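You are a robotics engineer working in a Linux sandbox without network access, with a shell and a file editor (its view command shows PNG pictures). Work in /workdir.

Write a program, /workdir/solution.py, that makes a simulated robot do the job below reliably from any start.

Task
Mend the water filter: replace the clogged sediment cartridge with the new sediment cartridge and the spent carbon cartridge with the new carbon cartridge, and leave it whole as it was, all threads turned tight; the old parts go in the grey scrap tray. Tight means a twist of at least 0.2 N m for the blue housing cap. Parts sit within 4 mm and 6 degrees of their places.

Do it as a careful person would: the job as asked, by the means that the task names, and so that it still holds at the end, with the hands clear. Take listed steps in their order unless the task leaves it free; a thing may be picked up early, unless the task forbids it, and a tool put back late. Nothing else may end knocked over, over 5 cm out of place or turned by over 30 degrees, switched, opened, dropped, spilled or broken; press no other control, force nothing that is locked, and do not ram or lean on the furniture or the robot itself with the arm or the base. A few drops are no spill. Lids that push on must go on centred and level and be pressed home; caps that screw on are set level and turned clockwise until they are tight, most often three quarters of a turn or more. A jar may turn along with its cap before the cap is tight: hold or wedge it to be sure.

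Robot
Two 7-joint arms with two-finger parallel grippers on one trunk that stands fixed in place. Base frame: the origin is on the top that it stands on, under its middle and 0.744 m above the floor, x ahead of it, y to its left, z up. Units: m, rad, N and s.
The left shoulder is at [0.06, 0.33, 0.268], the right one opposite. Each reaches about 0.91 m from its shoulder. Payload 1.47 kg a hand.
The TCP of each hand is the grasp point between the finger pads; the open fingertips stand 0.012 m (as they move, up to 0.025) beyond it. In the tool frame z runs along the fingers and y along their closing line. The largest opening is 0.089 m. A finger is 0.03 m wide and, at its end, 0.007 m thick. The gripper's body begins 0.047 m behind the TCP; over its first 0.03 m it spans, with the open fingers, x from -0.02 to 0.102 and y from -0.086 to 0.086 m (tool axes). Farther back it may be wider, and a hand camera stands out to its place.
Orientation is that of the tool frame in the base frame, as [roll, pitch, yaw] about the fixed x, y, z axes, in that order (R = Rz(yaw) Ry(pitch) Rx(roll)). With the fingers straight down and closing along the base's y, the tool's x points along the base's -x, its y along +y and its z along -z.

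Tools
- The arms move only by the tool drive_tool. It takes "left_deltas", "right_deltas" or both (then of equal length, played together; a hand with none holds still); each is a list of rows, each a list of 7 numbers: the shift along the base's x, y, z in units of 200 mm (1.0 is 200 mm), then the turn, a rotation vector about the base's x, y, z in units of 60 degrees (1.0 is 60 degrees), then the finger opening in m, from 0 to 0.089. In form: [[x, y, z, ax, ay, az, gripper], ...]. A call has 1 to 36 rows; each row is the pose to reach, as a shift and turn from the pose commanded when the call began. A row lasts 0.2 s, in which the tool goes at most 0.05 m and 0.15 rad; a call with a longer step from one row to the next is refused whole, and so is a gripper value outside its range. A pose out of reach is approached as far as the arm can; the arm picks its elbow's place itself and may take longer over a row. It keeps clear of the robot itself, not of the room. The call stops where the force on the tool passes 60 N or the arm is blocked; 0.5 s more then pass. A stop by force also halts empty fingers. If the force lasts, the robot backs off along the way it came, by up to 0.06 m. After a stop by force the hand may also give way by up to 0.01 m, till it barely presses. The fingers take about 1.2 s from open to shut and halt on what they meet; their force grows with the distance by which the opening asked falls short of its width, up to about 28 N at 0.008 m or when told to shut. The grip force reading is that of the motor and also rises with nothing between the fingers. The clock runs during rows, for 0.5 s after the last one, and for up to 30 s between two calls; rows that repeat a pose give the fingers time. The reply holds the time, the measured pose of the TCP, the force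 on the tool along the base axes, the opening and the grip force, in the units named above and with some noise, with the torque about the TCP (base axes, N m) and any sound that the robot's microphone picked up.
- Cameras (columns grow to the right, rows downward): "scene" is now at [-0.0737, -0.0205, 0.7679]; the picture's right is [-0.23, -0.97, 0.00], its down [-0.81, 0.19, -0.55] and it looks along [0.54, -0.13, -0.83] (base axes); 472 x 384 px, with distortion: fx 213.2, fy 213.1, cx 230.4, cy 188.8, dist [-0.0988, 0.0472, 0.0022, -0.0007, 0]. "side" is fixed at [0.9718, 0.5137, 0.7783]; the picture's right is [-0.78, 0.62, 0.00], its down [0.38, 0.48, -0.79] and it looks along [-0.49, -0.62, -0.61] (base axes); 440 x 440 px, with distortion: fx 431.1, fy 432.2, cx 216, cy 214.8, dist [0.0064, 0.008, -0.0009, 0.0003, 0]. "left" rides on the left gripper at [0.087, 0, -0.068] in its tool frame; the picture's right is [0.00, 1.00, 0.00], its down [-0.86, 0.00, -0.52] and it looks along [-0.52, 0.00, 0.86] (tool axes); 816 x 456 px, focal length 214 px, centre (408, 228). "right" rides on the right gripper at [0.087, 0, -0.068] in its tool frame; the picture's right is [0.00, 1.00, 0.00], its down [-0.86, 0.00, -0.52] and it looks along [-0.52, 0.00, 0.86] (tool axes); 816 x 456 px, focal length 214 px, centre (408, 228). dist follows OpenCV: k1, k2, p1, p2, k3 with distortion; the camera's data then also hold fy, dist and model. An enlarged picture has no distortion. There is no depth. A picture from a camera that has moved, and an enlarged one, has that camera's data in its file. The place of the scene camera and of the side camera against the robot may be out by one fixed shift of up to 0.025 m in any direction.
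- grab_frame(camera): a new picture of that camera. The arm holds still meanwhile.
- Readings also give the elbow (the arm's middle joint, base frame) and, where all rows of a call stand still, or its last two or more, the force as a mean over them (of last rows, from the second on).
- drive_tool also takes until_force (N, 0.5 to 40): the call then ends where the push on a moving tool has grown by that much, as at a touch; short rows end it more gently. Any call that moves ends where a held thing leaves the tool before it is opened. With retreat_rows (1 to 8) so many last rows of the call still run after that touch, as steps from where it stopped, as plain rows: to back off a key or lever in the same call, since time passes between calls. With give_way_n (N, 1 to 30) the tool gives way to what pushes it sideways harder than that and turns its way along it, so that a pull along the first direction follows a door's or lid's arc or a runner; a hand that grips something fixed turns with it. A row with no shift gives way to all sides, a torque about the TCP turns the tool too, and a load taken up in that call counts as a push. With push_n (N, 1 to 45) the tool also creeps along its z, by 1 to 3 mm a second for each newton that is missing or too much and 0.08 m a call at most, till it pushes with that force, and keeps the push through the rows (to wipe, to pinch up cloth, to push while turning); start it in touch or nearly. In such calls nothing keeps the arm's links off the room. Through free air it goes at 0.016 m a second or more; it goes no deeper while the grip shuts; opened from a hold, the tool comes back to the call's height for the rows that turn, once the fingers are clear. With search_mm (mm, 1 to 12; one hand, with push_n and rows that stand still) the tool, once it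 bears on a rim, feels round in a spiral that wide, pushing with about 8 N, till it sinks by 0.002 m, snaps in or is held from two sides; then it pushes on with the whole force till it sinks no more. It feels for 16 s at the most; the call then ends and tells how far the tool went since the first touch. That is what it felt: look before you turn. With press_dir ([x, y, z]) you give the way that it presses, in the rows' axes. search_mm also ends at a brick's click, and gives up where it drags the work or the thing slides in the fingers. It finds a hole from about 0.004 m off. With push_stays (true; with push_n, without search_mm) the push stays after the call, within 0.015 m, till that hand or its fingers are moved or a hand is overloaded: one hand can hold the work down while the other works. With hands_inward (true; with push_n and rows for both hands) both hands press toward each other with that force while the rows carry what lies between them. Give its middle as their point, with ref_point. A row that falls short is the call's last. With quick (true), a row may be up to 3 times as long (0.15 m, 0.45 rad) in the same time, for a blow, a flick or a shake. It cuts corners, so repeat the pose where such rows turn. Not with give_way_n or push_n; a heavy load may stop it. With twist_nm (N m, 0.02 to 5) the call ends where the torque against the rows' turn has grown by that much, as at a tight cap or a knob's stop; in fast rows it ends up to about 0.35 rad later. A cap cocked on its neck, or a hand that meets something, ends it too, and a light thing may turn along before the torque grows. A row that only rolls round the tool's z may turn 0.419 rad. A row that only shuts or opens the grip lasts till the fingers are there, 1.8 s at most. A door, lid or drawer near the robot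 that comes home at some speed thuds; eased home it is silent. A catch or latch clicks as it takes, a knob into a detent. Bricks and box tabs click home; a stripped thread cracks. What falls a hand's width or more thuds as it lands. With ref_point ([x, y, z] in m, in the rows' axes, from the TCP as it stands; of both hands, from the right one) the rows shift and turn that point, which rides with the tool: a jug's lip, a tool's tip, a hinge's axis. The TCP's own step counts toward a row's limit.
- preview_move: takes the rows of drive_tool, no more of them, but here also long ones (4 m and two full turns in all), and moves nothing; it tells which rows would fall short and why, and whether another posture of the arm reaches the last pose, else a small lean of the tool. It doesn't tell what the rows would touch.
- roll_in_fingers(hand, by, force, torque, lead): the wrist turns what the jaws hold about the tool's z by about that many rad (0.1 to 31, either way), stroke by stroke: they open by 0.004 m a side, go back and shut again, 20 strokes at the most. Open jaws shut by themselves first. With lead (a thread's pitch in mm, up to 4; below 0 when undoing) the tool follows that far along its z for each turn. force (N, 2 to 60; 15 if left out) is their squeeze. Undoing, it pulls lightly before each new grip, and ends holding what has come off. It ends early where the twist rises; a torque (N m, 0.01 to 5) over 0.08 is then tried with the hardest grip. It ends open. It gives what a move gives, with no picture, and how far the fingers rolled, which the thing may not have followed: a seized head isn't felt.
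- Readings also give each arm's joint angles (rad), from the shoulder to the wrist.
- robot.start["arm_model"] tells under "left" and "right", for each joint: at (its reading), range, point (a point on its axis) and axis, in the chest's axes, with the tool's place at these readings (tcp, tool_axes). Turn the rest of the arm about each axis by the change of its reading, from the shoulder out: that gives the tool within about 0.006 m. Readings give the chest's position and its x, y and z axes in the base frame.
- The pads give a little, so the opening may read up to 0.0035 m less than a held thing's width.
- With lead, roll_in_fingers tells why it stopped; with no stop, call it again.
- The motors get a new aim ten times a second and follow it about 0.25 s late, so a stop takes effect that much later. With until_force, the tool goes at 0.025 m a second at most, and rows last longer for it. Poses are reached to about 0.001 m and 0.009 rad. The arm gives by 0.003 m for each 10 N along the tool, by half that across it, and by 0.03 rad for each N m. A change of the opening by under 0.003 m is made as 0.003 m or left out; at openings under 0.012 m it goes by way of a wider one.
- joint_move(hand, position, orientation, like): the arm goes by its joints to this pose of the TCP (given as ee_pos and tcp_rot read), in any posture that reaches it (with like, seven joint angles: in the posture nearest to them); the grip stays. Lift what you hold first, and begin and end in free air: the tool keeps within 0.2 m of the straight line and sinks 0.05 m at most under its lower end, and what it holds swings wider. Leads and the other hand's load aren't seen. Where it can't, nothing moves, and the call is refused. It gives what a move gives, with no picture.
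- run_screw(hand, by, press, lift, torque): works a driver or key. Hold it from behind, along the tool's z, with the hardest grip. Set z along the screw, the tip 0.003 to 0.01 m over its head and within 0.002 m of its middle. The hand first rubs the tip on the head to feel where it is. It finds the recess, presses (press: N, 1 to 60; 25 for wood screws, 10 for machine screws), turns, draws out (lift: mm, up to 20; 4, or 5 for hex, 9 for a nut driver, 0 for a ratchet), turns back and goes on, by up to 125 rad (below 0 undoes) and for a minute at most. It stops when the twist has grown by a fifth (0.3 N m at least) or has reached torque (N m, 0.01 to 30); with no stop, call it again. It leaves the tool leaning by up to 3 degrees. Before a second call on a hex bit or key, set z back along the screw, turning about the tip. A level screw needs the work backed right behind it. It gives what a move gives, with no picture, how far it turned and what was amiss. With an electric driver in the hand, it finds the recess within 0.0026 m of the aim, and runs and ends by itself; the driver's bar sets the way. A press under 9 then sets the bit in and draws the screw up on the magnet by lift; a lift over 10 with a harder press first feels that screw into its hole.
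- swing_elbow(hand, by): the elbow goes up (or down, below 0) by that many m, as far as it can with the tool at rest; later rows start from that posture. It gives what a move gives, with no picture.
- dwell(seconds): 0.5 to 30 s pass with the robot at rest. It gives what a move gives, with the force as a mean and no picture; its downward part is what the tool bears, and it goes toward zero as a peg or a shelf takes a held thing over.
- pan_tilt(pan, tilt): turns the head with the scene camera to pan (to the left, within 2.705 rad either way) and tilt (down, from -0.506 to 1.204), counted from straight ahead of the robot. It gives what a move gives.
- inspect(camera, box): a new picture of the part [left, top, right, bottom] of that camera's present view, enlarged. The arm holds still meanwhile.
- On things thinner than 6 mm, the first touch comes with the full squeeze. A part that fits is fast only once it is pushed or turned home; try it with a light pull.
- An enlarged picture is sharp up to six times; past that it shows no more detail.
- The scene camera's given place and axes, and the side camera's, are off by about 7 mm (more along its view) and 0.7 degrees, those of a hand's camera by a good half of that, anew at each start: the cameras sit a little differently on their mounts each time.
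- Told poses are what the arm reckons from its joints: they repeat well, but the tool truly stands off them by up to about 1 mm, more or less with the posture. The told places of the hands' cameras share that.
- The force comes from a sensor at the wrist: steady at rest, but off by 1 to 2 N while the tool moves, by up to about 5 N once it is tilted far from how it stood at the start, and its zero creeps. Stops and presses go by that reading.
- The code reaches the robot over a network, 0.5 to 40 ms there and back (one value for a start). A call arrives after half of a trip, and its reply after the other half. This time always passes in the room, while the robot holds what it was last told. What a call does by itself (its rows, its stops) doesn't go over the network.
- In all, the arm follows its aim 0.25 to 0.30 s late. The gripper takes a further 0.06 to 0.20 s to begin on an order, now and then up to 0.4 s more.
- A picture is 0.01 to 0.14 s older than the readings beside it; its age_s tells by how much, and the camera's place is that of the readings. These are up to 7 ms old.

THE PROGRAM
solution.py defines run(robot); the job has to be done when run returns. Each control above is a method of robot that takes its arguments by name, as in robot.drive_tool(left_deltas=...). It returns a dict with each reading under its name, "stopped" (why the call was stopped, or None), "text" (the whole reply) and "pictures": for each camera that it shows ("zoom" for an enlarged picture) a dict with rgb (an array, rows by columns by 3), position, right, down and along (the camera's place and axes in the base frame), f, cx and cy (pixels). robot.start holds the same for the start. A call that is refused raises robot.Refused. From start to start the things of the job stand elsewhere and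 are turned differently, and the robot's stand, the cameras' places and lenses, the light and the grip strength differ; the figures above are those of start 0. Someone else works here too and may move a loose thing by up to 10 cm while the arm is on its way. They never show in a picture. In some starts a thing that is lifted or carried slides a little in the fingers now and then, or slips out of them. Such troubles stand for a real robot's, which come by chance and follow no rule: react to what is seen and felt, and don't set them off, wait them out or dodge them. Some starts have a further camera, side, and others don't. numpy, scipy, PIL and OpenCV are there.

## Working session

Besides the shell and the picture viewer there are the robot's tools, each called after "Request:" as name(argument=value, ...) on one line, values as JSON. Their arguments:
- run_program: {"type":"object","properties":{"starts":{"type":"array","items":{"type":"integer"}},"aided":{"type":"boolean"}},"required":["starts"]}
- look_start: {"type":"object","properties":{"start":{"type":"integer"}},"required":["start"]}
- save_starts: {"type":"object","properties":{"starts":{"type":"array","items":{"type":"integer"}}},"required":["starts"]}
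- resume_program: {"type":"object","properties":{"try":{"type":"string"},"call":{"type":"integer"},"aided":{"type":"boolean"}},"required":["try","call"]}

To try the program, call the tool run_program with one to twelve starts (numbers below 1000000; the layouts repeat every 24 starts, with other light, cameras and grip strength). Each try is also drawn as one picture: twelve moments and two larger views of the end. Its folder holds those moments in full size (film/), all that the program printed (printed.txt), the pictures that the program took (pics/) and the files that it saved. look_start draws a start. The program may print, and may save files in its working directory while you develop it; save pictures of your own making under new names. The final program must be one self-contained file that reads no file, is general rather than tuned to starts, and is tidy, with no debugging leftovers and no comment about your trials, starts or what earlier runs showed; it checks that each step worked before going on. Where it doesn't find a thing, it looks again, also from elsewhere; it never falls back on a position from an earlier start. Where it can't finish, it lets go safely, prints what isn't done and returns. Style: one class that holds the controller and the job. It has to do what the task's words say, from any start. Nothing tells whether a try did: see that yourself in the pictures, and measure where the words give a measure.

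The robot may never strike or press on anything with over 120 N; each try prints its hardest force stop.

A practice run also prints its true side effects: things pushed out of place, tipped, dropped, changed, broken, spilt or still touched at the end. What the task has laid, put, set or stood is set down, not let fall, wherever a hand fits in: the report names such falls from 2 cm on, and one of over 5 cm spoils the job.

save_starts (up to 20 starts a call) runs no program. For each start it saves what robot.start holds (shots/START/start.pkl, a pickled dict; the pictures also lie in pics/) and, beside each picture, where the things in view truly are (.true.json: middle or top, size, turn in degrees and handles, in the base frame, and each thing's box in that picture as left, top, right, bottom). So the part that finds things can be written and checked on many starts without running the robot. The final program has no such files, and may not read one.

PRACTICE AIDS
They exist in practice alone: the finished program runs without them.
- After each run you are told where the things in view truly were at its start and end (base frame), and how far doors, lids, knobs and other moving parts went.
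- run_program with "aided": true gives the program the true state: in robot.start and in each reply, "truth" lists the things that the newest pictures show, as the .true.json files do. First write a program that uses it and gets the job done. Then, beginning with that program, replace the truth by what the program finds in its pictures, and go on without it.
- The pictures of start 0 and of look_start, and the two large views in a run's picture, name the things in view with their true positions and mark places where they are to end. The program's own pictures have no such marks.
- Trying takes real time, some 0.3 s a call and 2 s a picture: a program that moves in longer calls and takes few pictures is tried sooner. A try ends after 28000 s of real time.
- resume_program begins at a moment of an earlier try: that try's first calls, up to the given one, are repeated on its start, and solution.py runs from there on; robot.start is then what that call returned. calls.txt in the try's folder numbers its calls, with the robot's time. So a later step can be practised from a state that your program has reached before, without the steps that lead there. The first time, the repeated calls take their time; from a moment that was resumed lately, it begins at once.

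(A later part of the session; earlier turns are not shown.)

```bash
cd /workdir && cat src/40_find.py src/50_look.py
```

```text
    # ------------------------------------------------------------------ finding things in pictures

    def map_points(self, height):
        cells = lattice(*map(np.arange, MAP_SHAPE))
        return np.dstack([MAP_CORNER + cells * MAP_CELL, np.full(MAP_SHAPE, self.table + height)])

    def from_above(self, views, feature, height):
        """A map of a feature of the pictures at a height over the table: the views' median, or NaN."""
        points, layers = self.map_points(height).astype(np.float32), []
        for view in views:
            pixels, seen = self.project(view, points)
            seen &= np.linalg.norm((points - view.eye)[..., :2], axis=2) < 0.65
            layers.append(np.where(seen, cv2.remap(feature(view.rgb), pixels, None, cv2.INTER_LINEAR), np.nan))
        with warnings.catch_warnings():
            warnings.simplefilter("ignore", RuntimeWarning)
            return np.nanmedian(layers, axis=0).astype(np.float32)

    def find_row(self, views, caps, xs, ys, yaws):
        """The filter's pose, out of those given, at which these caps fit best; and their score."""
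        step = xs[1] - xs[0]
        centres = lattice(xs, ys, [self.table + CAP_MIDDLE * self.scale]).reshape(-1, 3)
        score = self.match(views, "cap", centres, UP, 0.012).reshape(len(xs), len(ys)).astype(np.float32)
        best = (None, -1.0)
        for yaw in yaws:
            shifts = [(1 - cap.slot) * heading(yaw) * SPACING * self.scale / step for cap in caps]
            each = [cv2.warpAffine(score, np.float32([[1, 0, y], [0, 1, x]]), score.shape[::-1]) for x, y, _ in shifts]
            joint = (np.mean(each, axis=0) + np.min(each, axis=0)) / 2
            if joint.max() > best[1]:
                best = np.append(centres[np.argmax(joint), :2], yaw), joint.max()
        return best

    def calibrate(self, views):
        """Finds the filter, and from its caps the scale, the table's height and the cameras' mounts."""
        pose, score = self.find_row(views, self.caps, np.arange(0.1, 0.95, 0.008), np.arange(-0.6, 0.6, 0.008),
                                    np.arange(0, np.pi, 0.05))

        def model(values):
            self.filter, self.table, self.scale = values[:3], values[3], float(values[4])
            self.mount = {"left": values[7:13], "right": values[13:]}
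            return [("cap", self.on_filter(slot, CAP_MIDDLE + rise), UP) for slot, rise in enumerate([*values[5:7], 0])]

        sigma = np.array([0.02, 0.02, 0.1, 0.01, 0.05, 0.003, 0.003] + ([0.004] * 3 + [0.008] * 3) * 2)
        guess = np.concatenate([pose, [self.table, self.scale], np.zeros(14)])
        values, quality = self.fit(views, model, guess, sigma, (0.016, 0.012, 0.008, 0.004, 0.003))
        model(values if quality > 0.45 else guess)
        return score > 0.05 and quality > 0.45

    def orient_filter(self, views):
        """Tells the sediment end, with its blue inlet and brown cartridge, from the yellow resin end."""
        evidence = []
        for _ in range(2):
            self.set_filter(self.filter + [0, 0, np.pi])
            inlet, yellow = [0.0], [0.0]
            for view in views:
                wall = self.on_filter(0, 0.055)
                wall += RADIUS * unit((view.eye - wall) * [1, 1, 0])
                pixels, seen = self.project(view, np.array([self.on_filter(*INLET), wall]))
                rows, columns = self.cells(view, pixels)
                seen &= self.blue_area(view, [("cap", cap.centre, UP) for cap in self.caps])[rows, columns] == 0
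                _, green, blue = view.rgb[rows[1], columns[1]]
                inlet += [view.colours[0, rows[0], columns[0]]] * int(seen[0])
                yellow += [(2 * green - blue) / 100] * int(seen[1])
            evidence.append(np.mean(inlet) - np.median(yellow))
        if evidence[0] > evidence[1]:
            self.set_filter(self.filter + [0, 0, np.pi])

    def find_tray(self, views, near=None):
        """The tray is a dark rectangle with the bright table all around it."""
        light = self.from_above(views, lambda rgb: rgb.max(axis=2) / np.float32(np.percentile(rgb, 90)), 0.03)
        bright = np.nan_to_num(np.clip(light, 0.3, 0.75), nan=0.5)
        offsets = lattice(*[np.arange(-48, 49) * MAP_CELL] * 2)
        best, points = (0.15, None, None), self.map_points(TRAY_HALF_SIZES[2])
        for yaw in np.arange(0, np.pi, 0.08):
            beyond = np.max(np.abs(offsets @ turn(yaw * UP)[:2, :2]) - TRAY_HALF_SIZES[:2], axis=2)
            ring, rim = (beyond > 0.008) & (beyond < 0.03), (beyond < -0.008) & (beyond > -0.06)
            contrast = cv2.filter2D(bright, -1, ring / ring.sum() - rim / rim.sum())
            if near is not None:
                contrast *= np.linalg.norm(points - near, axis=2) < 0.15
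            if contrast.max() > best[0]:
                best = contrast.max(), points.reshape(-1, 3)[np.argmax(contrast)], yaw
        return None if best[1] is None else solid(best[1], turn(best[2] * UP), TRAY_HALF_SIZES, wall=0.012)

    def find_leaflet(self, views):
        """The leaflet is a sloping sheet of fine print on pale ground. Returns it and its prop, as solids."""
        def print_share(rgb):
            paper = cv2.morphologyEx(rgb, cv2.MORPH_CLOSE, np.ones((7, 7), np.uint8))
            light, ground = rgb.mean(axis=2), paper.mean(axis=2)
            pale = (np.ptp(paper, axis=2) < 0.45 * ground) & (ground > 0.35 * np.percentile(light, 85))
            return np.minimum(cv2.GaussianBlur((pale & (light < 0.85 * ground)).astype(np.float32), (0, 0), 5) / 0.1, 1)

        def sheets(poses):
            frames = turn(poses[:, 2:3] * UP) @ turn(poses[:, 3:] * [1, 0, 0])
            return np.column_stack([poses[:, :2], self.table + LEAFLET_HALF_SIZES[1] * frames[:, 2, 1]]), frames

        def score_at(poses, blur):
            centres, frames = sheets(poses)
            points = (centres[:, None] + samples.reshape(-1, 3) @ frames.transpose(0, 2, 1)).astype(np.float32)
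            totals, counts = 0.0, 30.0
            for view, printed in zip(views, prints):
                pixels, seen = self.project(view, points.reshape(-1, *samples.shape))
                rows, columns = self.cells(view, pixels)
                fits, (dx, dy) = printed[rows, columns], np.moveaxis(unit(np.gradient(pixels[:, 0], axis=2)), -1, 0)
                cos, sin = self.grain_map(view, blur)[:, rows[:, 0], columns[:, 0]]
                fits[:, 0] = cos * (dx * dx - dy * dy) + sin * 2 * dx * dy
                totals, counts = totals + np.sum(fits * seen, axis=(2, 3)), counts + np.sum(seen, axis=(2, 3))
            return totals / counts @ weights

        corners = np.array([[1, 1, 0], [-1, 1, 0], [-1, -1, 0], [1, -1, 0]]) * LEAFLET_HALF_SIZES
        border = np.linspace(corners, np.roll(corners, 1, axis=0), 8, axis=1)[:, 1:-1]
        sizes, weights = np.array([(1.0, 1.5), (0.4, 0.4), (0.8, 0.6), (1.3, -0.7)]).T
        samples, prints = sizes[:, None, None, None] * border, [print_share(view.rgb) for view in views]
        poses = lattice(np.arange(0.1, 0.8, 0.05), np.arange(-0.4, 0.41, 0.05), np.arange(20) * np.pi / 10, [0.4, 1.1])
        poses = poses.reshape(-1, 4)
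        for spread, blur in ((0.02, 7.6), (0.012, 7.6), (0.008, 7.6), (0.005, 3.375), (0.003, 3.375), (0.002, 1.5)):
            best = poses[np.argsort(-score_at(poses, blur))[:12]]
            poses = np.vstack([best, np.repeat(best, 60, axis=0) + self.random.normal(0, spread, (720, 4)) * [1, 1, 5, 7]])
        score = score_at(poses, 1.5)
        if score.max() < 0.6:
            return []
        centre, frame = (a[np.argmax(score)] for a in sheets(poses))
        back = unit(frame[:, 1] * [1, 1, 0])
        prop = centre * [1, 1, 0] + 0.065 * back + self.table * UP
        return [solid(centre, frame, LEAFLET_HALF_SIZES, 0.01),
                solid(prop, np.column_stack([frame[:, 0], back, UP]), (0.13, 0.06, centre[2] - self.table))]

    def find_plain(self, views):
        """Each map cell's distance from the nearest edge on the table, such as that of the board."""
        def contrast(rgb):
            return cv2.morphologyEx(np.log(cv2.blur(rgb, (3, 3)) + 20), cv2.MORPH_GRADIENT, np.ones((5, 5))).max(axis=2)

        edges = np.nan_to_num(self.from_above(views, contrast, 0.005), nan=1.0)
        return cell_distances(cv2.blur(edges, (3, 3)) < 0.25)

    def plausibility(self, part, centres, axes, slack):
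        """From 0 to 1: lower where the part would reach into something, or hover with nothing to rest on."""
        radius = RADIUS * self.scale
        cores = centres + np.array([-1, 0, 1])[:, None, None] * (self.size(part)[0] - radius) * axes
        gap = self.clearance(cores, part).min(axis=0) - radius
        for slot in self.vacant_slots(part):
            gap[np.linalg.norm(centres - self.seat(part, slot), axis=1) < (0.04 if part.kind == "cap" else 0.008)] = 0
        hover = np.minimum(centres[:, 2] - self.underside(part, axes) - self.table, gap) - 0.015
        return np.clip(1 - np.maximum(-gap - 0.004 - slack, hover) / 0.015, 0.3, 1)

    def rate(self, views, part, centres, axes, slack):
        return self.plausibility(part, centres, axes, slack) * self.match(views, part.kind, centres, axes, slack)

    def search(self, views, part, near=None, radius=0.15):
        """Likely poses of a loose part, near a point or anywhere: (score, centre, axis), best first."""
        if near is None:
            places = lattice(np.arange(-0.02, 0.95, 0.012), np.arange(-0.62, 0.62, 0.012), [0.0])
        else:
            places = near * [1, 1, 0] + lattice(*[np.arange(-radius, radius + 0.001, 0.01)] * 2, [0.0])
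        places = places.reshape(-1, 3)
        ways = np.vstack([UP, heading(np.arange(10) * np.pi / 10)])
        ways = np.vstack([ways, -ways]) if part.kind == "cap" else ways
        leaning = [unit(UP + slope * heading(np.arange(16) * np.pi / 8)) for slope in (0.35, 0.9, 2.2)]
        ways = np.vstack([ways, *leaning])
        axes = np.repeat(ways, len(places), axis=0)
        centres = np.tile(places, (len(ways), 1))
        centres[:, 2] = self.table + 0.005 + self.underside(part, axes)
        rests = (axes[:, 2] % 1 == 0) | (np.abs(self.clearance(centres + 0.04 * axes, part) - 0.02) < 0.025)
        centres, axes = centres[rests], axes[rests]
        score, seeds = self.rate(views, part, centres, axes, 0.014), []
        for _ in range(16 if near is None else 8):
            best = np.argmax(score)
            seeds.append((centres[best], axes[best], self.table))
            alike = np.linalg.norm(centres - centres[best], axis=1) < (0.04 if near is None else 0.02)
            score[alike & (np.abs(axes[:, 2] - axes[best, 2]) < 0.3)] = -1
        for seat in (self.seat(part, slot) for slot in self.vacant_slots(part)):
            seeds.append((seat, UP, seat[2] - self.size(part)[0]))
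        return self.climb(views, part, seeds)

    def climb(self, views, part, seeds, brood=100):
        """Improves (centre, axis, floor) guesses by ever finer random steps: each as it rests, and free to tilt."""
        centres, axes, floors = (np.repeat(column, 2 * brood, axis=0) for column in zip(*seeds))
        free = np.tile(np.repeat([0, 1], brood), len(seeds))
        for spread in (0.015, 0.012, 0.009, 0.006, 0.004, 0.003, 0.002, 0.0015, 0.001):
            shifts, swings = self.random.normal(0, spread, (2, len(centres), 3))
            shifts[::brood] = swings[::brood] = swings[free == 0, :2] = 0
            centres, axes = centres + shifts, Rotation.from_rotvec(17 * swings).apply(axes)
            lowest = floors + self.underside(part, axes)
            centres[:, 2] = np.clip(centres[:, 2], lowest - 0.002, lowest + 0.008 + 0.028 * free)
            score = self.rate(views, part, centres, axes, min(0.003 + spread, 0.014)) * (1 - 0.05 * free)
            best = np.repeat(score.reshape(-1, brood).argmax(axis=1) + np.arange(0, len(score), brood), brood)
            score, centres, axes = score[best], centres[best], axes[best]
        return sorted(zip(score[::brood], centres[::brood], axes[::brood]), key=lambda found: -found[0])

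    def polish(self, views, part):
        """Fits a loose part's pose to close views, and returns how well it then matches the last one."""
        frame = frame_about(part.axis)

        def model(values):
            return [(part.kind, values[:3], unit(frame @ np.append(values[3:], 1)))]

        sigma = np.array([0.004, 0.004, 0.004, 0.06, 0.06])
        values, _ = self.fit(views, model, np.append(part.centre, [0, 0]), sigma, (0.005, 0.003, 0.002))
        if model(values)[0][2][2] ** 2 > np.cos(0.16 if part.kind == "cap" else 0.1) ** 2:
            frame, sigma[3:] = frame_about(UP * np.sign(part.axis[2])), 1e-5
            values, _ = self.fit(views, model, np.append(values[:3], [0, 0]), sigma, (0.003, 0.002))
        _, part.centre, part.axis = model(values)[0]
        if part.kind != "cap" and part.axis[2] < 0:
            part.axis = -part.axis
        return self.match(views[-1:], part.kind, part.centre[None], part.axis, 0.004)[0]

    def refit_filter(self, views):
        """Updates the filter's pose from the caps that are on it. Tells whether they were seen.

        An open housing's place is better known from its own cap, unless the filter has moved since.
        """
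        caps = [cap for cap in self.caps if cap.slot is not None]
        known = [(slot, self.on_filter(slot, 0)) for slot in self.open_slots()]
        near = np.arange(-0.24, 0.24, 0.008)
        x, y, yaw = before = self.filter
        found, _ = self.find_row(views, caps, x + near, y + near, yaw + np.arange(-0.7, 0.71, 0.05))

        def model(values):
            self.filter = values[:3]
            return [("cap", self.on_filter(cap.slot, CAP_MIDDLE + values[3 + cap.slot]), UP) for cap in caps]

        sigma, fits = np.array([0.01, 0.01, 0.1, 0.002, 0.002, 0.001]), []
        for guess, spans in ((before, (0.006, 0.003, 0.002)), (found, (0.012, 0.006, 0.003, 0.002))):
            fits.append(self.fit(views, model, np.append(guess, np.zeros(3)), sigma, spans))
        values, quality = max(fits, key=lambda result: result[1])
        self.filter = before
        if quality > 0.4:
            self.set_filter(values[:3], values[3:])
        for slot, point in known:
            if np.linalg.norm(self.on_filter(slot, 0) - point) < 0.005:
                self.pin_filter(slot, point)
        return quality > 0.4

    # ------------------------------------------------------------------ going to look

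    def open_view(self):
        if self.opening[self.hand] < WIDEST:
            self.grip(WIDEST)
        return self.snapshot()

    def scan(self, swing=0.0):
        """Pictures of the whole table from both hands; swing rolls the cameras to other viewpoints."""
        views = []
        for hand, postures in ((self.hand, SURVEY[::-1]), (OTHER[self.hand], SURVEY)):
            self.use(hand)
            views += [self.open_view() for joints in postures if self.swing_to(joints + swing * np.eye(7)[6])]
        if len(views) < 3:
            raise RuntimeError("the hands' cameras cannot get a view of the table")
        return views

    def survey(self):
        """Finds the filter, the tray, the leaflet and the new cartridges."""
        views = [self.view_of(hand, self.robot.start["pictures"][hand]) for hand in SHOULDER]
        self.hand = max(SHOULDER, key=lambda hand: self.measured(hand)[0][1] * SHOULDER[hand][1])
        self.use(OTHER[self.hand])
        for swing in (0.0, 1.2, -1.2):
            views = views[-2:] + self.scan(swing)
            if self.calibrate(views):
                self.orient_filter(views)
                self.tray = self.find_tray(views)
            if self.tray:
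                break
        else:
            raise RuntimeError("the filter and the tray were not found")
        self.scenery, self.plain = self.find_leaflet(views), self.find_plain(views)
        for part in self.new[::-1]:
            _, part.centre, part.axis = self.search(views, part)[0]

    def look(self, target, offsets):
        """Pictures of a point from above, with the camera about so far to its sides; none if it cannot get two."""
        away = {hand: np.linalg.norm((target - shoulder)[:2]) for hand, shoulder in SHOULDER.items()}
        self.use(self.hand if away[self.hand] < max(0.66, min(away.values()) + 0.06) else OTHER[self.hand])
        views = []
        for offset in sorted(offsets, key=lambda offset: -offset @ (self.measured()[0] - target)):
            eye = (target + offset) * [1, 1, 0] + (0.27 + 0.5 * target[2]) * UP
            if any(self.travel(*pose) for pose in self.viewpoints(target, eye)):
                views.append(self.open_view())
        return views if len(views) > 1 else []

    def viewpoints(self, target, eye):
        """Tool poses that are clear, have the camera near the eye point and show the target, best first."""
        x, y, z = eye - SHOULDER[self.hand]
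        swing, distance, height, lean, roll = np.hsplit(lattice(
            np.arctan2(y, x) + [0, -0.4, 0.4], np.hypot(x, y) - [0, 0.04, 0.08, 0.13, 0.2, -0.06, -0.12],
            z + [0, 0.05, 0.12], [0, -0.4], np.linspace(-2.2, 2.2, 9)).reshape(-1, 5), 5)
        eyes = SHOULDER[self.hand] + distance * heading(swing[:, 0]) + height * UP
        tools = turn(swing * UP) @ turn(lean * LEFTWARD) @ turn(roll * UP) @ FINGERS_DOWN
        positions = eyes - tools @ HAND_CAMERA
        sight = np.einsum("ni,nij->nj", unit(target - eyes), tools)
        cost = (np.linalg.norm(eyes - eye, axis=1) / 0.06 + sight[:, 1] ** 2 + 30 * np.maximum(0.1 - positions[:, 0], 0)
                + 20 * np.maximum(np.abs(sight[:, 0] + 0.3) - 0.2, 0)
                + 50 * np.maximum(0.2 - np.linalg.norm((positions - SHOULDER[self.hand])[:, :2], axis=1), 0))
        positions, tools, eyes, cost = (a[np.argsort(cost)[:300]] for a in (positions, tools, eyes, cost))
        ray = target + np.linspace(0.25, 0.9, 8)[:, None, None] * (eyes - target)
        gaps = np.min(self.gaps(positions, tools, WIDEST), axis=0)
        cost += (self.postures(self.hand, tools, positions)[1].min(axis=0) + (np.maximum(0.045 - gaps, 0) / 0.01) ** 2
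                 + 2 * (self.clearance(ray).min(axis=0) < 0.005))
        return [(positions[i], tools[i]) for i in np.argsort(cost)[[0, 1, 3, 6, 10, 16, 24, 36, 50]]]

    def look_at_filter(self, slot):
        """Measures the filter's place anew from two sides. Returns the pictures."""
        for aside in (0.07, 0.1, 0.05):
            across = aside * heading(self.filter[2] + np.pi / 2)
            target = self.on_filter(0.5 + slot / 2, CAP_MIDDLE)
            views = self.look(target, [across, -across])
            if views and self.refit_filter(views):
                if np.linalg.norm(self.on_filter(0.5 + slot / 2, CAP_MIDDLE) - target) < 0.03:
                    return views
        raise RuntimeError("the filter was not found again")

    def look_at_tray(self):
        along = 0.07 * self.tray.frame[:, 1]
        views = self.look(self.tray.centre + 0.08 * UP, [along, -along])
        tray = views and self.find_tray(views, self.tray.centre) or self.find_tray(self.scan())
        if tray is None:
            raise RuntimeError("the tray was not found again")
        self.tray = tray

    def look_for(self, part, centre, axis):
        """Looks closely for a loose part about a pose. Returns its score and pose there, and the pictures."""
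        for _ in range(3):
            part.centre, part.axis = centre, axis
            if abs(axis[2]) > 0.9:
                side = 0.12 * unit(np.cross(UP, centre - SHOULDER[self.hand]))
                offsets = [side, -side]
            else:
                along = 0.17 * unit(axis * [1, 1, 0])
                side = 0.5 * np.cross(UP, along)
                offsets = [along, -along, max(side, -side, key=lambda side: self.clearance(centre + side, part))]
            views = self.look(centre, offsets)
            score, centre, axis = self.search(views, part, centre)[0] if views else (0.0, centre, axis)
            if score < RECOGNISED:
                break
            if np.linalg.norm(centre - part.centre) < 0.04 and abs(axis @ part.axis) > 0.8:
                return score, centre, axis, views
        return 0.0, part.centre, part.axis, None

    def locate(self, part):
        """Finds a loose part where it last was, or else anywhere on the table. Returns close pictures."""
        part.slot = None
        sightings = [self.look_for(part, part.centre, part.axis)]
        for swing, enough in ((0.0, CERTAIN), (1.2, RECOGNISED)):
            guesses = self.search(self.scan(swing), part)[:6] if sightings[0][0] < enough else []
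            for score, centre, axis in guesses:
                seen = any(np.linalg.norm(centre - other[1]) < (0.1 if other[0] else 0.03) for other in sightings)
                if score > 0.6 * RECOGNISED and sightings[0][0] < CERTAIN and not seen:
                    sightings.append(self.look_for(part, centre, axis))
                    sightings.sort(key=lambda sighting: -sighting[0])
        _, part.centre, part.axis, views = sightings[0]
        if not views:
            raise RuntimeError(f"the {part.name} is nowhere to be seen")
        self.polish(views, part)
        for slot in self.vacant_slots(part):
            top_offset = part.centre - self.seat(part, slot) + self.size(part)[0] * (part.axis - UP)
            if np.linalg.norm(top_offset / [0.012, 0.012, 0.018]) < 1:
                part.centre, part.axis, part.slot = self.seat(part, slot), UP, slot
        return views
```

```bash
cd /workdir && cat src/60_handle.py
```

```text
    # ------------------------------------------------------------------ choosing how to carry a part

    def hold_of(self, part, lean, bite, end=1):
        """The part's pose in the tool, gripped bite metres deep at one end with the tool leaning."""
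        half, radius = self.size(part)
        width = 2 * (KNOB_RADIUS * self.scale if part.kind == "cap" and bite < KNOB_HEIGHT else radius)
        outward = -np.array([np.sin(lean), 0.0, np.cos(lean)])
        inset = bite - 0.009 * np.cos(lean) - 0.015 * abs(np.sin(lean))
        centre = (fingertip(width) - 0.009) * UP - (half - inset) * outward
        return SimpleNamespace(part=part, width=width, centre=centre, axis=end * outward)

    def holds(self, part):
        """The ways to hold the part as it rests: (cost, hold, its axis in the room)."""
        if part.kind == "cap" and part.axis[2] > 0.9:
            choices = [(0.0, 0.0, KNOB_BITE * self.scale, 1)]
        elif part.kind == "cap" and part.axis[2] < -0.8:
            choices = [(0.0, side * lean, 0.035, -1) for lean in (0.3, 0.55, 0.8) for side in (-1, 1)]
        elif part.kind == "cap":
            choices = [(0.0, side * lean, 0.054, 1) for lean in (0.6, 1.0, 1.25, 1.45, 1.8, 2.2) for side in (-1, 1)]
        elif self.upright(part):
            bite = (SEAT_HEIGHT + LENGTH - RIM_HEIGHT) * self.scale - 0.004
            choices = [(2 * abs(lean), lean, bite, 1) for lean in (0.0, -0.2, 0.2, -0.4, 0.4, -0.55, 0.55)]
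        else:
            choices = [(30 * (0.06 - bite), lean, bite, 1) for bite in (0.058, 0.036, 0.026)
                       for lean in (0.0, -0.5, 0.5, -0.8, 0.8, -1.05, 1.05, -1.25, 1.25)]
        axes = [part.axis, -part.axis] if part.kind != "cap" and abs(part.axis[2]) < 0.6 else [part.axis]
        return [(cost, self.hold_of(part, *style), axis) for cost, *style in choices for axis in axes]

    @staticmethod
    def tool_poses(hold, centre, axis, count=24):
        """The tool poses all round an axis that put the held part at a place."""
        in_tool = np.column_stack([unit(np.cross([0, 1, 0], hold.axis)), [0, 1, 0], hold.axis])
        tools = frame_about(axis) @ turn(np.arange(count)[:, None] * UP * 2 * np.pi / count) @ in_tool.T
        return centre - tools @ hold.centre, tools

    def rated_poses(self, hand, hold, centre, axis, rise):
        """The usable tool poses for gripping or leaving a part at a place: (cost, pose, opening), best first.

        After setbacks the costs are shaken up, so that other ways get their turn.
        """
        positions, tools = self.tool_poses(hold, centre, axis, 24 if abs(axis[2]) > 0.9 else 48)
        near = (tools[:, 2, 2] < -0.25) & (np.linalg.norm(positions - SHOULDER[hand], axis=1) < 0.92)
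        strain = np.full(len(tools), np.inf)
        if near.any():
            stops = positions[near], positions[near] + max(rise, STAND_OFF) * UP
            strain[near] = self.postures(hand, tools[near], *stops)[1].min(axis=0)
        positions, tools, strain = (a[np.isfinite(strain)] for a in (positions, tools, strain))
        if not len(strain):
            return []
        strain += self.crowding(positions, tools, hold.width, hold.part) / 2
        strain += self.random.uniform(0, 0.5 * self.setbacks, len(strain))
        rated = []
        for play, penalty in ((0.024, 0.0), (0.012, 0.7)):
            opening = min(hold.width + play, WIDEST)
            cost = strain + penalty + self.crowding(positions, tools, opening, hold.part) / 2
            rated += [(c, pose, opening) for c, pose in zip(cost, zip(positions, tools)) if np.isfinite(c)]
        return sorted(rated, key=lambda option: option[0])

    def rise_for(self, part, slot):
        """How far a part has to be lifted to come clear of its housing, or of the table and the tray."""
        if slot is None:
            return 0.05
        return 0.02 + self.scale * (0.04 if part.kind == "cap" else RIM_HEIGHT - SEAT_HEIGHT)

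    def placings(self, hand, hold, goals):
        """The best ways to leave the held part at one of the goals: (cost, pose, opening, goal)."""
        options = []
        for goal in sorted(goals, key=lambda goal: goal.cost):
            if len(options) > 3 and goal.cost > min(option[0] for option in options):
                break
            rated = self.rated_poses(hand, hold, goal.centre, goal.axis, self.rise_for(hold.part, goal.slot))
            options += [(cost + goal.cost, pose, opening, goal) for cost, pose, opening in rated[:9:4]]
        return sorted(options, key=lambda option: option[0])

    def plan(self, part, goals):
        """Chooses the hand and the grasp for taking a part to one of the goals, or returns None."""
        grasps, rise = [], self.rise_for(part, part.slot)
        for hand, (cost, hold, axis) in itertools.product(SHOULDER, self.holds(part)):
            for strain, pose, opening in self.rated_poses(hand, hold, part.centre, axis, rise)[:1]:
                grasps.append(SimpleNamespace(hand=hand, hold=hold, pose=pose, opening=opening,
                                              cost=cost + strain + 0.5 * (hand != self.hand)))
        best, least = None, np.inf
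        for grasp in sorted(grasps, key=lambda grasp: grasp.cost):
            placings = self.placings(grasp.hand, grasp.hold, goals) if grasp.cost < least else []
            if placings and grasp.cost + placings[0][0] < least:
                best, least = grasp, grasp.cost + placings[0][0]
        return best

    def pushes(self, part):
        """Ways for the closed fingertips to push a part toward more room: (cost, hand, pose, shift), best first."""
        points, angles = self.part_points(part, part.centre, part.axis), np.arange(16) * np.pi / 8
        upper = points[points[:, 2] > part.centre[2] - 0.005]
        room = sum(self.clearance(upper + way * heading(angles)[:, None], part).min(axis=1) for way in (0.02, 0.06))
        back, depth, lean, skew, roll = np.hsplit(lattice(
            np.arange(0.012, 0.09, 0.007), [0.007, 0.015, 0.03], [0, 0.4, 0.7, 0.9], [-0.8, 0, 0.8], angles[::4]
        ).reshape(-1, 5), 5)
        options = []
        for i in np.argsort(-room)[:4]:
            tools = turn((angles[i] + skew) * UP) @ turn(lean * LEFTWARD) @ turn(roll * UP) @ FINGERS_DOWN
            height = points[:, 2].max() - part.centre[2] - depth + np.abs(tools[:, 2, :2]) @ [[0.015], [0.008]]
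            positions = part.centre - back * heading(angles[i]) + height * UP - fingertip(0.0) * tools[:, :, 2]
            shifts = (back + 0.035) * heading(angles[i])
            cost = (self.crowding(positions, tools, 0.0, None) + self.crowding(positions + shifts, tools, 0.0, part)
                    + 20 * (back - 2 * depth - room[i])[:, 0] + self.random.uniform(0, 0.5 * self.setbacks, len(tools)))
            some = np.argsort(cost)[:400]
            for hand in SHOULDER:
                stops = positions[some] + STAND_OFF * UP, positions[some], positions[some] + shifts[some]
                total = cost[some] + self.postures(hand, tools[some], *stops)[1].min(axis=0)
                options += [(c, hand, (positions[k], tools[k]), shifts[k]) for c, k in zip(total, some) if c < np.inf]
        return sorted(options, key=lambda option: option[0])

    # ------------------------------------------------------------------ carrying a part

    @staticmethod
    def stand_off(pose, distance=STAND_OFF):
        """The pose from which the open fingers slide down over a part."""
        position, tool = pose
        return position + distance * unit(UP - tool[2, 1] * tool[:, 1]), tool

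    def nearest_pose(self, hold, centre, axis, tool):
        """Of the tool poses that put a held part at a place, the one turned most like the given axes."""
        if hold.part.kind != "cap" and axis @ tool @ hold.axis < 0:
            axis = -axis
        positions, tools = self.tool_poses(hold, centre, axis, 360)
        best = np.argmax(np.sum(tools * tool, axis=(1, 2)))
        return positions[best], tools[best]

    def close_on(self, hold, pose):
        """Goes from the stand-off down to the grasp and shuts the fingers on the part."""
        self.move(*self.stand_off(pose, np.linalg.norm(pose[0] - self.measured()[0])))
        if self.move(*pose, step=0.005, until_force=5) and np.linalg.norm(self.measured()[0] - pose[0]) > 0.008:
            raise RuntimeError(f"the fingers met something on the way to the {hold.part.name}")
        self.shut(hold)

    def shut(self, hold):
        self.grip(0.0)
        if abs(self.sensed("width") - hold.width) > 0.006:
            raise RuntimeError(f"the fingers missed the {hold.part.name}")

    def pick(self, grasp, views):
        """Takes a part, after a last look at it from just above."""
        hold, part, (position, tool) = grasp.hold, grasp.hold.part, grasp.pose
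        self.use(grasp.hand)
        self.grip(grasp.opening)
        if not self.travel(*self.stand_off(grasp.pose), position, position + self.rise_for(part, part.slot) * UP):
            raise RuntimeError(f"the hand cannot get to the {part.name}")
        views, before = views + [self.snapshot()], part.centre
        if part.slot is None:
            seen = self.polish(views, part) > 0.6 * RECOGNISED
        else:
            seen = self.refit_filter(views)
        if not seen or np.linalg.norm(part.centre - before) > 0.012:
            raise RuntimeError(f"the {part.name} is not where it was")
        self.close_on(hold, self.nearest_pose(hold, part.centre, part.axis, tool))
        self.lift(hold)

    def lift(self, hold):
        """Lifts the gripped part clear, away from anything that it leans on."""
        part, self.held = hold.part, hold
        rise = self.rise_for(part, part.slot) * (UP - 0.6 * part.axis[2] * part.axis * [1, 1, 0])
        position, tool = self.measured()
        slot, part.slot = part.slot, None
        if self.move(position + 0.015 * unit(rise), step=0.005, until_force=7):
            part.slot, self.held = slot, None
            self.move(position)
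            raise RuntimeError(f"the {part.name} is stuck")
        self.move(position + rise, tool, step=0.015)

    def push_clear(self, part):
        """Pushes a part away from what hems it in. Tells whether a hand could get behind it."""
        for _, hand, (position, tool), shift in self.pushes(part)[:30:5]:
            self.use(hand)
            self.grip(0.0)
            if self.travel(position + STAND_OFF * UP, tool, position, position + shift):
                if self.move(position, step=0.004, until_force=4):
                    self.shift(0.002 * UP)
                self.shift(shift, step=0.003, until_force=8)
                self.shift(STAND_OFF * UP, step=0.015)
                part.centre = part.centre + 0.05 * unit(shift)
                return True
        return False

    def carry_to(self, goals):
        """Carries the load to above the best of its goals. Returns the tool pose there and the opening."""
        hold = self.held
        for _, (position, tool), opening, goal in self.placings(self.hand, hold, goals)[:8]:
            if self.travel(position + self.rise_for(hold.part, goal.slot) * UP, tool, position):
                return (position, tool), opening
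        raise RuntimeError(f"the {hold.part.name} cannot be taken to its place")

    def lower(self, pose, depth=0.012):
        """Lowers the load until it bears, at most depth below the pose. Returns its height over the pose."""
        position, tool = pose
        self.move(np.append(position[:2], self.measured()[0][2]), tool, step=0.01)
        for height, step in ((0.012, 0.005), (-depth, 0.0012)):
            if self.measured()[0][2] > position[2] + height and self.move(
                    position + height * UP, tool, step=step, until_force=3.5):
                break
        return self.measured()[0][2] - position[2]

    def let_go(self, opening):
        """Opens the fingers and draws them clear of the part."""
        position, tool = self.measured()
        if self.held:
            self.held.part.centre, self.held.part.axis = position + tool @ self.held.centre, tool @ self.held.axis
        self.held = None
        self.grip(opening)
        self.move(*self.stand_off((position, tool)), step=0.015)

    def set_down(self, goals):
        """Stands the load on the table or in the tray, and sees where it has stayed."""
        part = self.held.part
        pose, opening = self.carry_to(goals)
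        if not -0.018 < self.lower(pose, 0.02) < 0.026:
            raise RuntimeError(f"the {part.name} did not come to rest where it should")
        self.let_go(opening)
        if not self.in_sight(part, [self.snapshot()]):
            self.locate(part)

    def in_sight(self, part, views):
        """Whether the pictures show the part where it is taken to be."""
        around = part.centre + lattice(*[(-0.004, 0, 0.004)] * 3).reshape(-1, 3)
        return self.match(views, part.kind, around, part.axis, 0.006).max() > 0.7 * RECOGNISED

    def set_in(self, slot, rise=0.0):
        """Lowers the load into or onto a housing, to rise above its seat. Returns the opening to leave it with."""
        pose, opening = self.carry_to(self.slot_goals(self.held.part, slot))
        pose = pose[0] + rise * UP, pose[1]
        height = self.lower(pose)
        if height > SAG:
            self.send(self.rows_to([self.aim[self.hand]] * 3), push_n=4, search_mm=6, press_dir=[0, 0, -1])
            self.aim[self.hand] = self.measured()
            height = self.lower((np.append(self.measured()[0][:2], pose[0][2]), pose[1]))
        if not -0.007 < height < SAG:
            raise RuntimeError(f"the {self.held.part.name} does not go home")
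        return opening
```

```bash
cd /workdir && cat src/70_job.py; cat e3.py; cat lg.sh lo.sh; cat ed.py
```

```text
    # ------------------------------------------------------------------ where parts can go

    def goal(self, part, foot, cost, axis=UP):
        return SimpleNamespace(centre=foot + self.underside(part, axis) * UP, axis=axis, slot=None, cost=cost)

    def table_goals(self, part, hands, toward):
        """Places to stand a part on. One that does not stand yet may also be laid down with room at its end.

        An upturned cap goes onto its side first, and from there it may be tipped onto its rim.
        """
        ways, around = [(0.0, UP)], heading(np.arange(6) * np.pi / 3)
        lying = unit(around - 0.55 * (part.kind == "cap") * UP)
        if part.axis[2] < -0.8:
            ways = [(0.0, axis) for axis in lying]
        elif not self.upright(part):
            ways += [(5.0, axis) for axis in lying]
            ways += [(0.5, axis) for axis in unit(UP + 0.35 * around) if part.kind == "cap"]
        goals = []
        for (spot, cost), (extra, axis) in itertools.product(self.free_spots(part, hands, toward), ways):
            if axis[2] < 0.5:
                approach = spot + np.outer([0.08, 0.14, 0.2], unit(axis * [1, 1, 0] + UP))
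                extra += 50 * (0.1 - self.clearance(approach, part).min())
            goals.append(self.goal(part, spot, cost + extra, axis))
        return goals

    def tray_goals(self, part):
        goals = []
        for x, y in itertools.product((-0.045, 0.0, 0.045), (-0.075, -0.045, 0.045, 0.075)):
            foot = self.tray.centre + self.tray.frame @ [x, y, 0.004 - self.tray.half[2]]
            room = self.clearance(foot + 0.02 * UP, part)
            if room > self.size(part)[1] + 0.015:
                goals.append(self.goal(part, foot, 30 * max(0.07 - room, 0)))
        return goals

    def slot_goals(self, part, slot):
        return [SimpleNamespace(centre=self.seat(part, slot), axis=UP, slot=slot, cost=0.0)]

    def is_placed(self, part):
        return self.in_tray(part) if part.home is None else part.slot == part.home

    @staticmethod
    def nearest_hand(point):
        return min(SHOULDER, key=lambda hand: np.linalg.norm((point - SHOULDER[hand])[:2]))

    def take(self, part, goals):
        """Picks a part up so that it can go to one of its goals, standing it elsewhere first if need be.

        Returns False, with nothing in the hand, if the part turns out to be where it belongs.
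        """
        for _ in range(5):
            if part.slot is None:
                views = self.locate(part)
            if self.is_placed(part):
                return False
            if part.slot is not None:
                views = self.look_at_filter(part.slot)
            grasp = self.plan(part, goals) if self.upright(part) else None
            if grasp:
                self.pick(grasp, views)
                return True
            self.restand(part, views, goals[0].centre if goals else part.centre)
        raise RuntimeError(f"the {part.name} cannot be held the right way")

    def restand(self, part, views, toward):
        """Stands a part on a free spot, if possible one that suits the hand nearest to a point."""
        first = self.nearest_hand(part.centre)
        for hands, near in (([first, self.nearest_hand(toward)], (toward + part.centre) / 2), ([first], part.centre)):
            goals = self.table_goals(part, hands, near)
            grasp = self.plan(part, goals)
            if grasp:
                self.pick(grasp, views)
                self.set_down(goals)
                return
        if part.slot is not None or not self.push_clear(part):
            raise RuntimeError(f"no hand can grip the {part.name} where it is")

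    # ------------------------------------------------------------------ threads

    def roll(self):
        """How far the wrist has rolled the upright tool, anticlockwise from the middle of its range."""
        return -self.sensed("joint angles")[6] * JOINT_SIGNS[self.hand][6]

    def knob_hold(self, cap):
        return self.hold_of(cap, 0.0, KNOB_BITE * self.scale)

    def grip_knob(self, cap, roll):
        """Goes to a cap that is on its housing and grips its knob, with the wrist at about the given roll."""
        if np.linalg.norm((cap.centre - SHOULDER[self.hand])[:2]) > 0.62:
            self.use(self.nearest_hand(cap.centre))
        views, before, hold = self.look_at_filter(cap.slot), cap.centre, self.knob_hold(cap)
        x, y, _ = cap.centre - SHOULDER[self.hand]
        tool = turn((np.arctan2(y, x) + roll) * UP) @ FINGERS_DOWN
        position = cap.centre - tool @ hold.centre
        if not self.travel(position + 0.04 * UP, tool, position):
            raise RuntimeError(f"the hand cannot get to the {cap.name}")
        if not self.refit_filter(views + [self.snapshot()]) or np.linalg.norm(cap.centre - before) > 0.03:
            raise RuntimeError("the filter is not where it was")
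        self.opening[self.hand] = hold.width + 0.018
        self.close_on(hold, (cap.centre - tool @ hold.centre, tool))

    def regrip(self, cap, roll):
        """Lets go of a cap that is on its thread, turns the wrist back to the given roll and grips it again."""
        hold = self.knob_hold(cap)
        self.pin_filter(cap.slot, cap.centre)
        self.grip(hold.width + 0.016)
        if self.move(*self.nearest_pose(hold, cap.centre, UP, self.aim[self.hand][1]), step=0.003, until_force=4):
            self.shift(0.004 * UP)
        self.spin(roll - self.roll(), 0.38)
        self.shut(hold)

    def comes_away(self):
        """Pulls lightly on the gripped cap and tells whether it follows."""
        position = self.measured()[0]
        if self.shift(0.004 * UP, step=0.001, until_force=4) or self.measured()[0][2] < position[2] + 0.0025:
            self.move(position)
            return False
        return True

    def turn_cap(self, cap, angle, step, **options):
        """Turns the gripped cap anticlockwise along its thread. Tells whether it was stopped.

        The cap leads the hand round its axis, so a long stroke also shows where that axis is.
        """
        def place_and_direction():
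            position, tool = self.measured()
            return complex(*(position + GIVE * self.sensed("ft_force"))[:2]), complex(*tool[:2, 0])

        roll, (start, facing) = self.roll(), place_and_direction()
        stopped = self.spin(angle, step, THREAD_LEAD, **options)
        seat, (end, now_facing) = self.seat(cap, cap.slot), place_and_direction()
        rise = cap.centre[2] - seat[2] + (self.roll() - roll) * THREAD_LEAD
        cap.centre = seat + np.clip(rise, 0, THREAD_DEPTH) * UP
        if abs(now_facing - facing) > 1.3:
            axis = (start * now_facing - end * facing) / (now_facing - facing)
            cap.centre[:2] = axis.real, axis.imag
        return stopped

    def unscrew(self, cap):
        """Unscrews a cap, stroke by stroke, and lifts it off. A cap that binds is first run in a little."""
        self.grip_knob(cap, -STROKE)
        self.turn_cap(cap, 0.3, 0.04)
        for _ in range(6):
            binds = self.sensed("wrist_torque")[2] < -FIRM
            if binds or self.turn_cap(cap, STROKE - self.roll(), 0.14, twist_nm=FIRM):
                self.regrip(cap, 0.8)
                self.turn_cap(cap, -STROKE - self.roll(), 0.13, twist_nm=TIGHT)
                self.turn_cap(cap, 0.5, 0.04)
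            elif self.comes_away():
                return self.lift(self.knob_hold(cap))
            else:
                self.regrip(cap, -STROKE)
        raise RuntimeError(f"the {cap.name} does not come off")

    def screw(self, cap):
        """Turns the gripped cap clockwise, stroke by stroke, until it is tight."""
        for _ in range(6):
            if self.turn_cap(cap, -STROKE - self.roll(), 0.13, twist_nm=TIGHT) and self.tighten():
                return
            if self.roll() < 0.5 - STROKE:
                self.regrip(cap, STROKE)
        raise RuntimeError(f"the {cap.name} does not come tight")

    def tighten(self):
        """Winds the twist up in small steps, until it is firm or the whole filter turns along with it.

        Tells whether the cap then bears a tight twist.
        """
        for _ in range(20):
            self.spin(-0.01, 0.005)
            if self.sensed("wrist_torque")[2] > FIRM:
                break
        return self.sensed("wrist_torque")[2] > TIGHT

    # ------------------------------------------------------------------ the job

    def stand_up(self, part):
        """Finds a loose part and sees to it that it stands on the table, unless it is in a housing."""
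        def stands():
            foot = part.centre[2] - self.size(part)[0] - self.table
            return part.slot is not None or (self.upright(part) and foot < 0.02)

        for _ in range(5):
            views = self.locate(part)
            if not stands():
                self.restand(part, views, self.seat(part, part.home))
            if stands():
                return
        raise RuntimeError(f"the {part.name} does not stay upright")

    def open_housing(self, slot):
        """Unscrews a cap and stands it on the table."""
        cap = self.caps[slot]
        if cap.slot is None:
            self.stand_up(cap)
        if cap.slot is not None:
            self.unscrew(cap)
            self.set_down(self.table_goals(cap, [self.hand], self.seat(cap, slot)))

    def scrap_old(self, slot):
        """Takes an old cartridge out of its housing and stands it in the tray."""
        part = self.old[slot]
        if self.setbacks:
            self.look_at_tray()
        if self.take(part, self.tray_goals(part)):
            self.set_down(self.tray_goals(part))
            self.look_at_tray()
        if not self.is_placed(part):
            raise RuntimeError(f"the {part.name} is not in the tray")

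    def insert_new(self, slot):
        """Stands a new cartridge in its housing."""
        part = self.new[slot]
        if self.take(part, self.slot_goals(part, slot)):
            self.let_go(self.set_in(slot))
        views = self.look_at_filter(slot)
        part.centre, part.axis = self.seat(part, slot), UP
        part.slot = slot if self.in_sight(part, views) else None
        if not self.is_placed(part):
            raise RuntimeError(f"the {part.name} does not show in its housing")

    def close_housing(self, slot):
        """Sets a cap on its housing and screws it tight."""
        cap = self.caps[slot]
        if self.take(cap, self.slot_goals(cap, slot)):
            self.set_in(slot, THREAD_DEPTH)
            cap.centre, cap.axis, cap.slot, self.held = self.seat(cap, slot) + THREAD_DEPTH * UP, UP, slot, None
            self.regrip(cap, STROKE)
        else:
            self.grip_knob(cap, STROKE)
        self.screw(cap)
        self.let_go(self.sensed("width") + 0.018)
        self.look_at_filter(slot)
        if cap.centre[2] > self.caps[2].centre[2] + 0.004:
            self.open_housing(slot)
            raise RuntimeError(f"the {cap.name} came tight before it was down")

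    def recover(self):
        """After a mishap: sets down what is still held, draws the open hand clear and checks the filter's place."""
        hold = self.held
        if hold and self.still_holds():
            position, tool = self.measured()
            foot = (position + tool @ hold.centre)[2] - self.underside(hold.part, tool @ hold.axis)
            at_filter = any(np.linalg.norm((position - self.on_filter(slot, 0))[:2]) < 0.04 for slot in range(3))
            self.shift(np.clip(self.table + (0.175 if at_filter else 0.06) - foot, 0.005, 0.12) * UP, step=0.015)
            self.set_down(self.table_goals(hold.part, [self.hand], position))
        elif hold or np.min(self.gaps(*(a[None] for a in self.measured()), WIDEST)) < 0.02:
            self.let_go(max(self.sensed("width") + 0.016, 0.06))
            if hold:
                hold.part.centre[2], hold.part.axis = self.table + 0.04, UP
                self.reading = self.robot.dwell(seconds=3)
        if self.tray:
            self.look_at_filter(1)

    def abandon(self):
        """The last resort: lowers a load where it is until it bears, and lets it go."""
        if self.held:
            self.shift(-0.3 * UP, step=0.01, until_force=4)
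            self.let_go(self.sensed("width") + 0.016)

    def succeeds(self, action, *arguments):
        try:
            action(*arguments)
        except (RuntimeError, self.robot.Refused) as trouble:
            print(f"Trouble: {trouble}.")
            return False
        return True

    def attempt(self, tries, step, *arguments):
        """Does a step, recovering and trying again where it goes wrong. Tells whether it worked."""
        for self.setbacks in range(tries):
            if self.succeeds(step, *arguments):
                return True
            if not any(self.succeeds(remedy) for remedy in (self.recover, self.recover, self.abandon)):
                break
        return False

    def work(self):
        """Does the job step by step, and says what is left if a step cannot be done."""
        steps = [(step, slot, words.format(stage)) for slot, stage in enumerate(STAGES[:2]) for step, words in (
            (self.open_housing, "open the {} housing"), (self.scrap_old, "scrap the old {} cartridge"),
            (self.insert_new, "put in the new {} cartridge"), (self.close_housing, "close the {} housing"))]
        if self.attempt(2, self.survey):
            for part in self.new:
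                self.attempt(3, self.stand_up, part)
            while steps and self.attempt(6, *steps[0][:2]):
                steps.pop(0)
        self.succeeds(self.assume, REST)
        print("Not done: " + ", ".join(step[2] for step in steps) + "." if steps else "The filter is mended.")


def run(robot):
    FilterRepair(robot).work()
# forced drops + undo torque profile
_lift, _tc = FilterRepair.lift, FilterRepair.turn_cap
def _drop(j, hold):
    _lift(j, hold)
    g = j._g
    if j._left and g.random() < 0.33:
        j._left -= 1
        j.shift(g.uniform(0, 0.04) * UP + (0.04 * UP if j.measured()[0][2] > 0.2 else 0))
        d = g.uniform(0, 0.06) * heading(g.uniform(0, 6.3))
        print('The forced drop', hold.part.name[:14], d.round(2))
        j.held = None
        j.move(j.aim[j.hand][0] + d / 2, turn(g.uniform(0, 0.35) * heading(g.uniform(0, 6.3))) @ j.aim[j.hand][1])
        j.opening[j.hand] = WIDEST
        j.shift(d / 2, step=0.01); j.grip(WIDEST)
        j.held = hold
        j.grip(0.0)
def _turn(j, cap, angle, step, **o):
    if angle == 0.3:
        T = []
        for _ in range(15):
            _tc(j, cap, 0.02, 0.01); T.append(int(j.sensed('wrist_torque')[2] * -100))
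        print('undo', T)
        return False
    return _tc(j, cap, angle, step, **o)
FilterRepair.lift, FilterRepair.turn_cap = _drop, _turn
def _exp(j):
    j._g = np.random.default_rng(int(abs(j.measured()[0] @ [1e4, 1e6, 1e8]))); j._left = 2
    j.work()
#!/bin/bash
# lg.sh START : high level log of latest run of that start
d=$(ls -d /workdir/runs/*_start$1 | tail -1); grep -v "^ *#[0-9]* \. " $d/log.txt | grep -v 'pic $' | sed -E 's/ +/ /2g; s/ cartridge//g; s/ housing.s//g; s/([^0-9])0\./\1./g' | cut -c1-${2:-200}
#!/bin/bash
# lo.sh START from to [width]: low level log lines
d=$(ls -d /workdir/runs/*_start$1 | tail -1); sed -n "$2,$3p" $d/log.txt | sed -E "s/ +/ /g; s/q\[[^]]*, ([-0-9.]+)\]/q7 \1/; s/([^0-9])0\./\1./g; s/, /,/g; s/STOP stopped/STOP/; s/: the force on the tool changed.*/ F/; s/'until_force'/uf/; s/ housing.s| cartridge//g" | grep -v 'pic $' | cut -c1-${4:-170}
def sub(f,*pairs):
    f='/workdir/src/'+[x for x in __import__('os').listdir('/workdir/src') if x.startswith(f)][0]
    s=open(f).read()
    for a,b in zip(pairs[::2],pairs[1::2]):
        assert s.count(a)==1,(s.count(a),a)
        s=s.replace(a,b)
    open(f,'w').write(s)
def meth(f,name,new):
    import re
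    f='/workdir/src/'+[x for x in __import__('os').listdir('/workdir/src') if x.startswith(f)][0]
    s=open(f).read(); a=s.index('    def '+name+'(')
    m=re.search(r'\n\n(    def |    @|    # ---|\ndef |\Z)',s[a:]); b=a+m.start()+2
    open(f,'w').write(s[:a]+(new.strip('\n')+'\n\n' if new else '')+s[b:])
```

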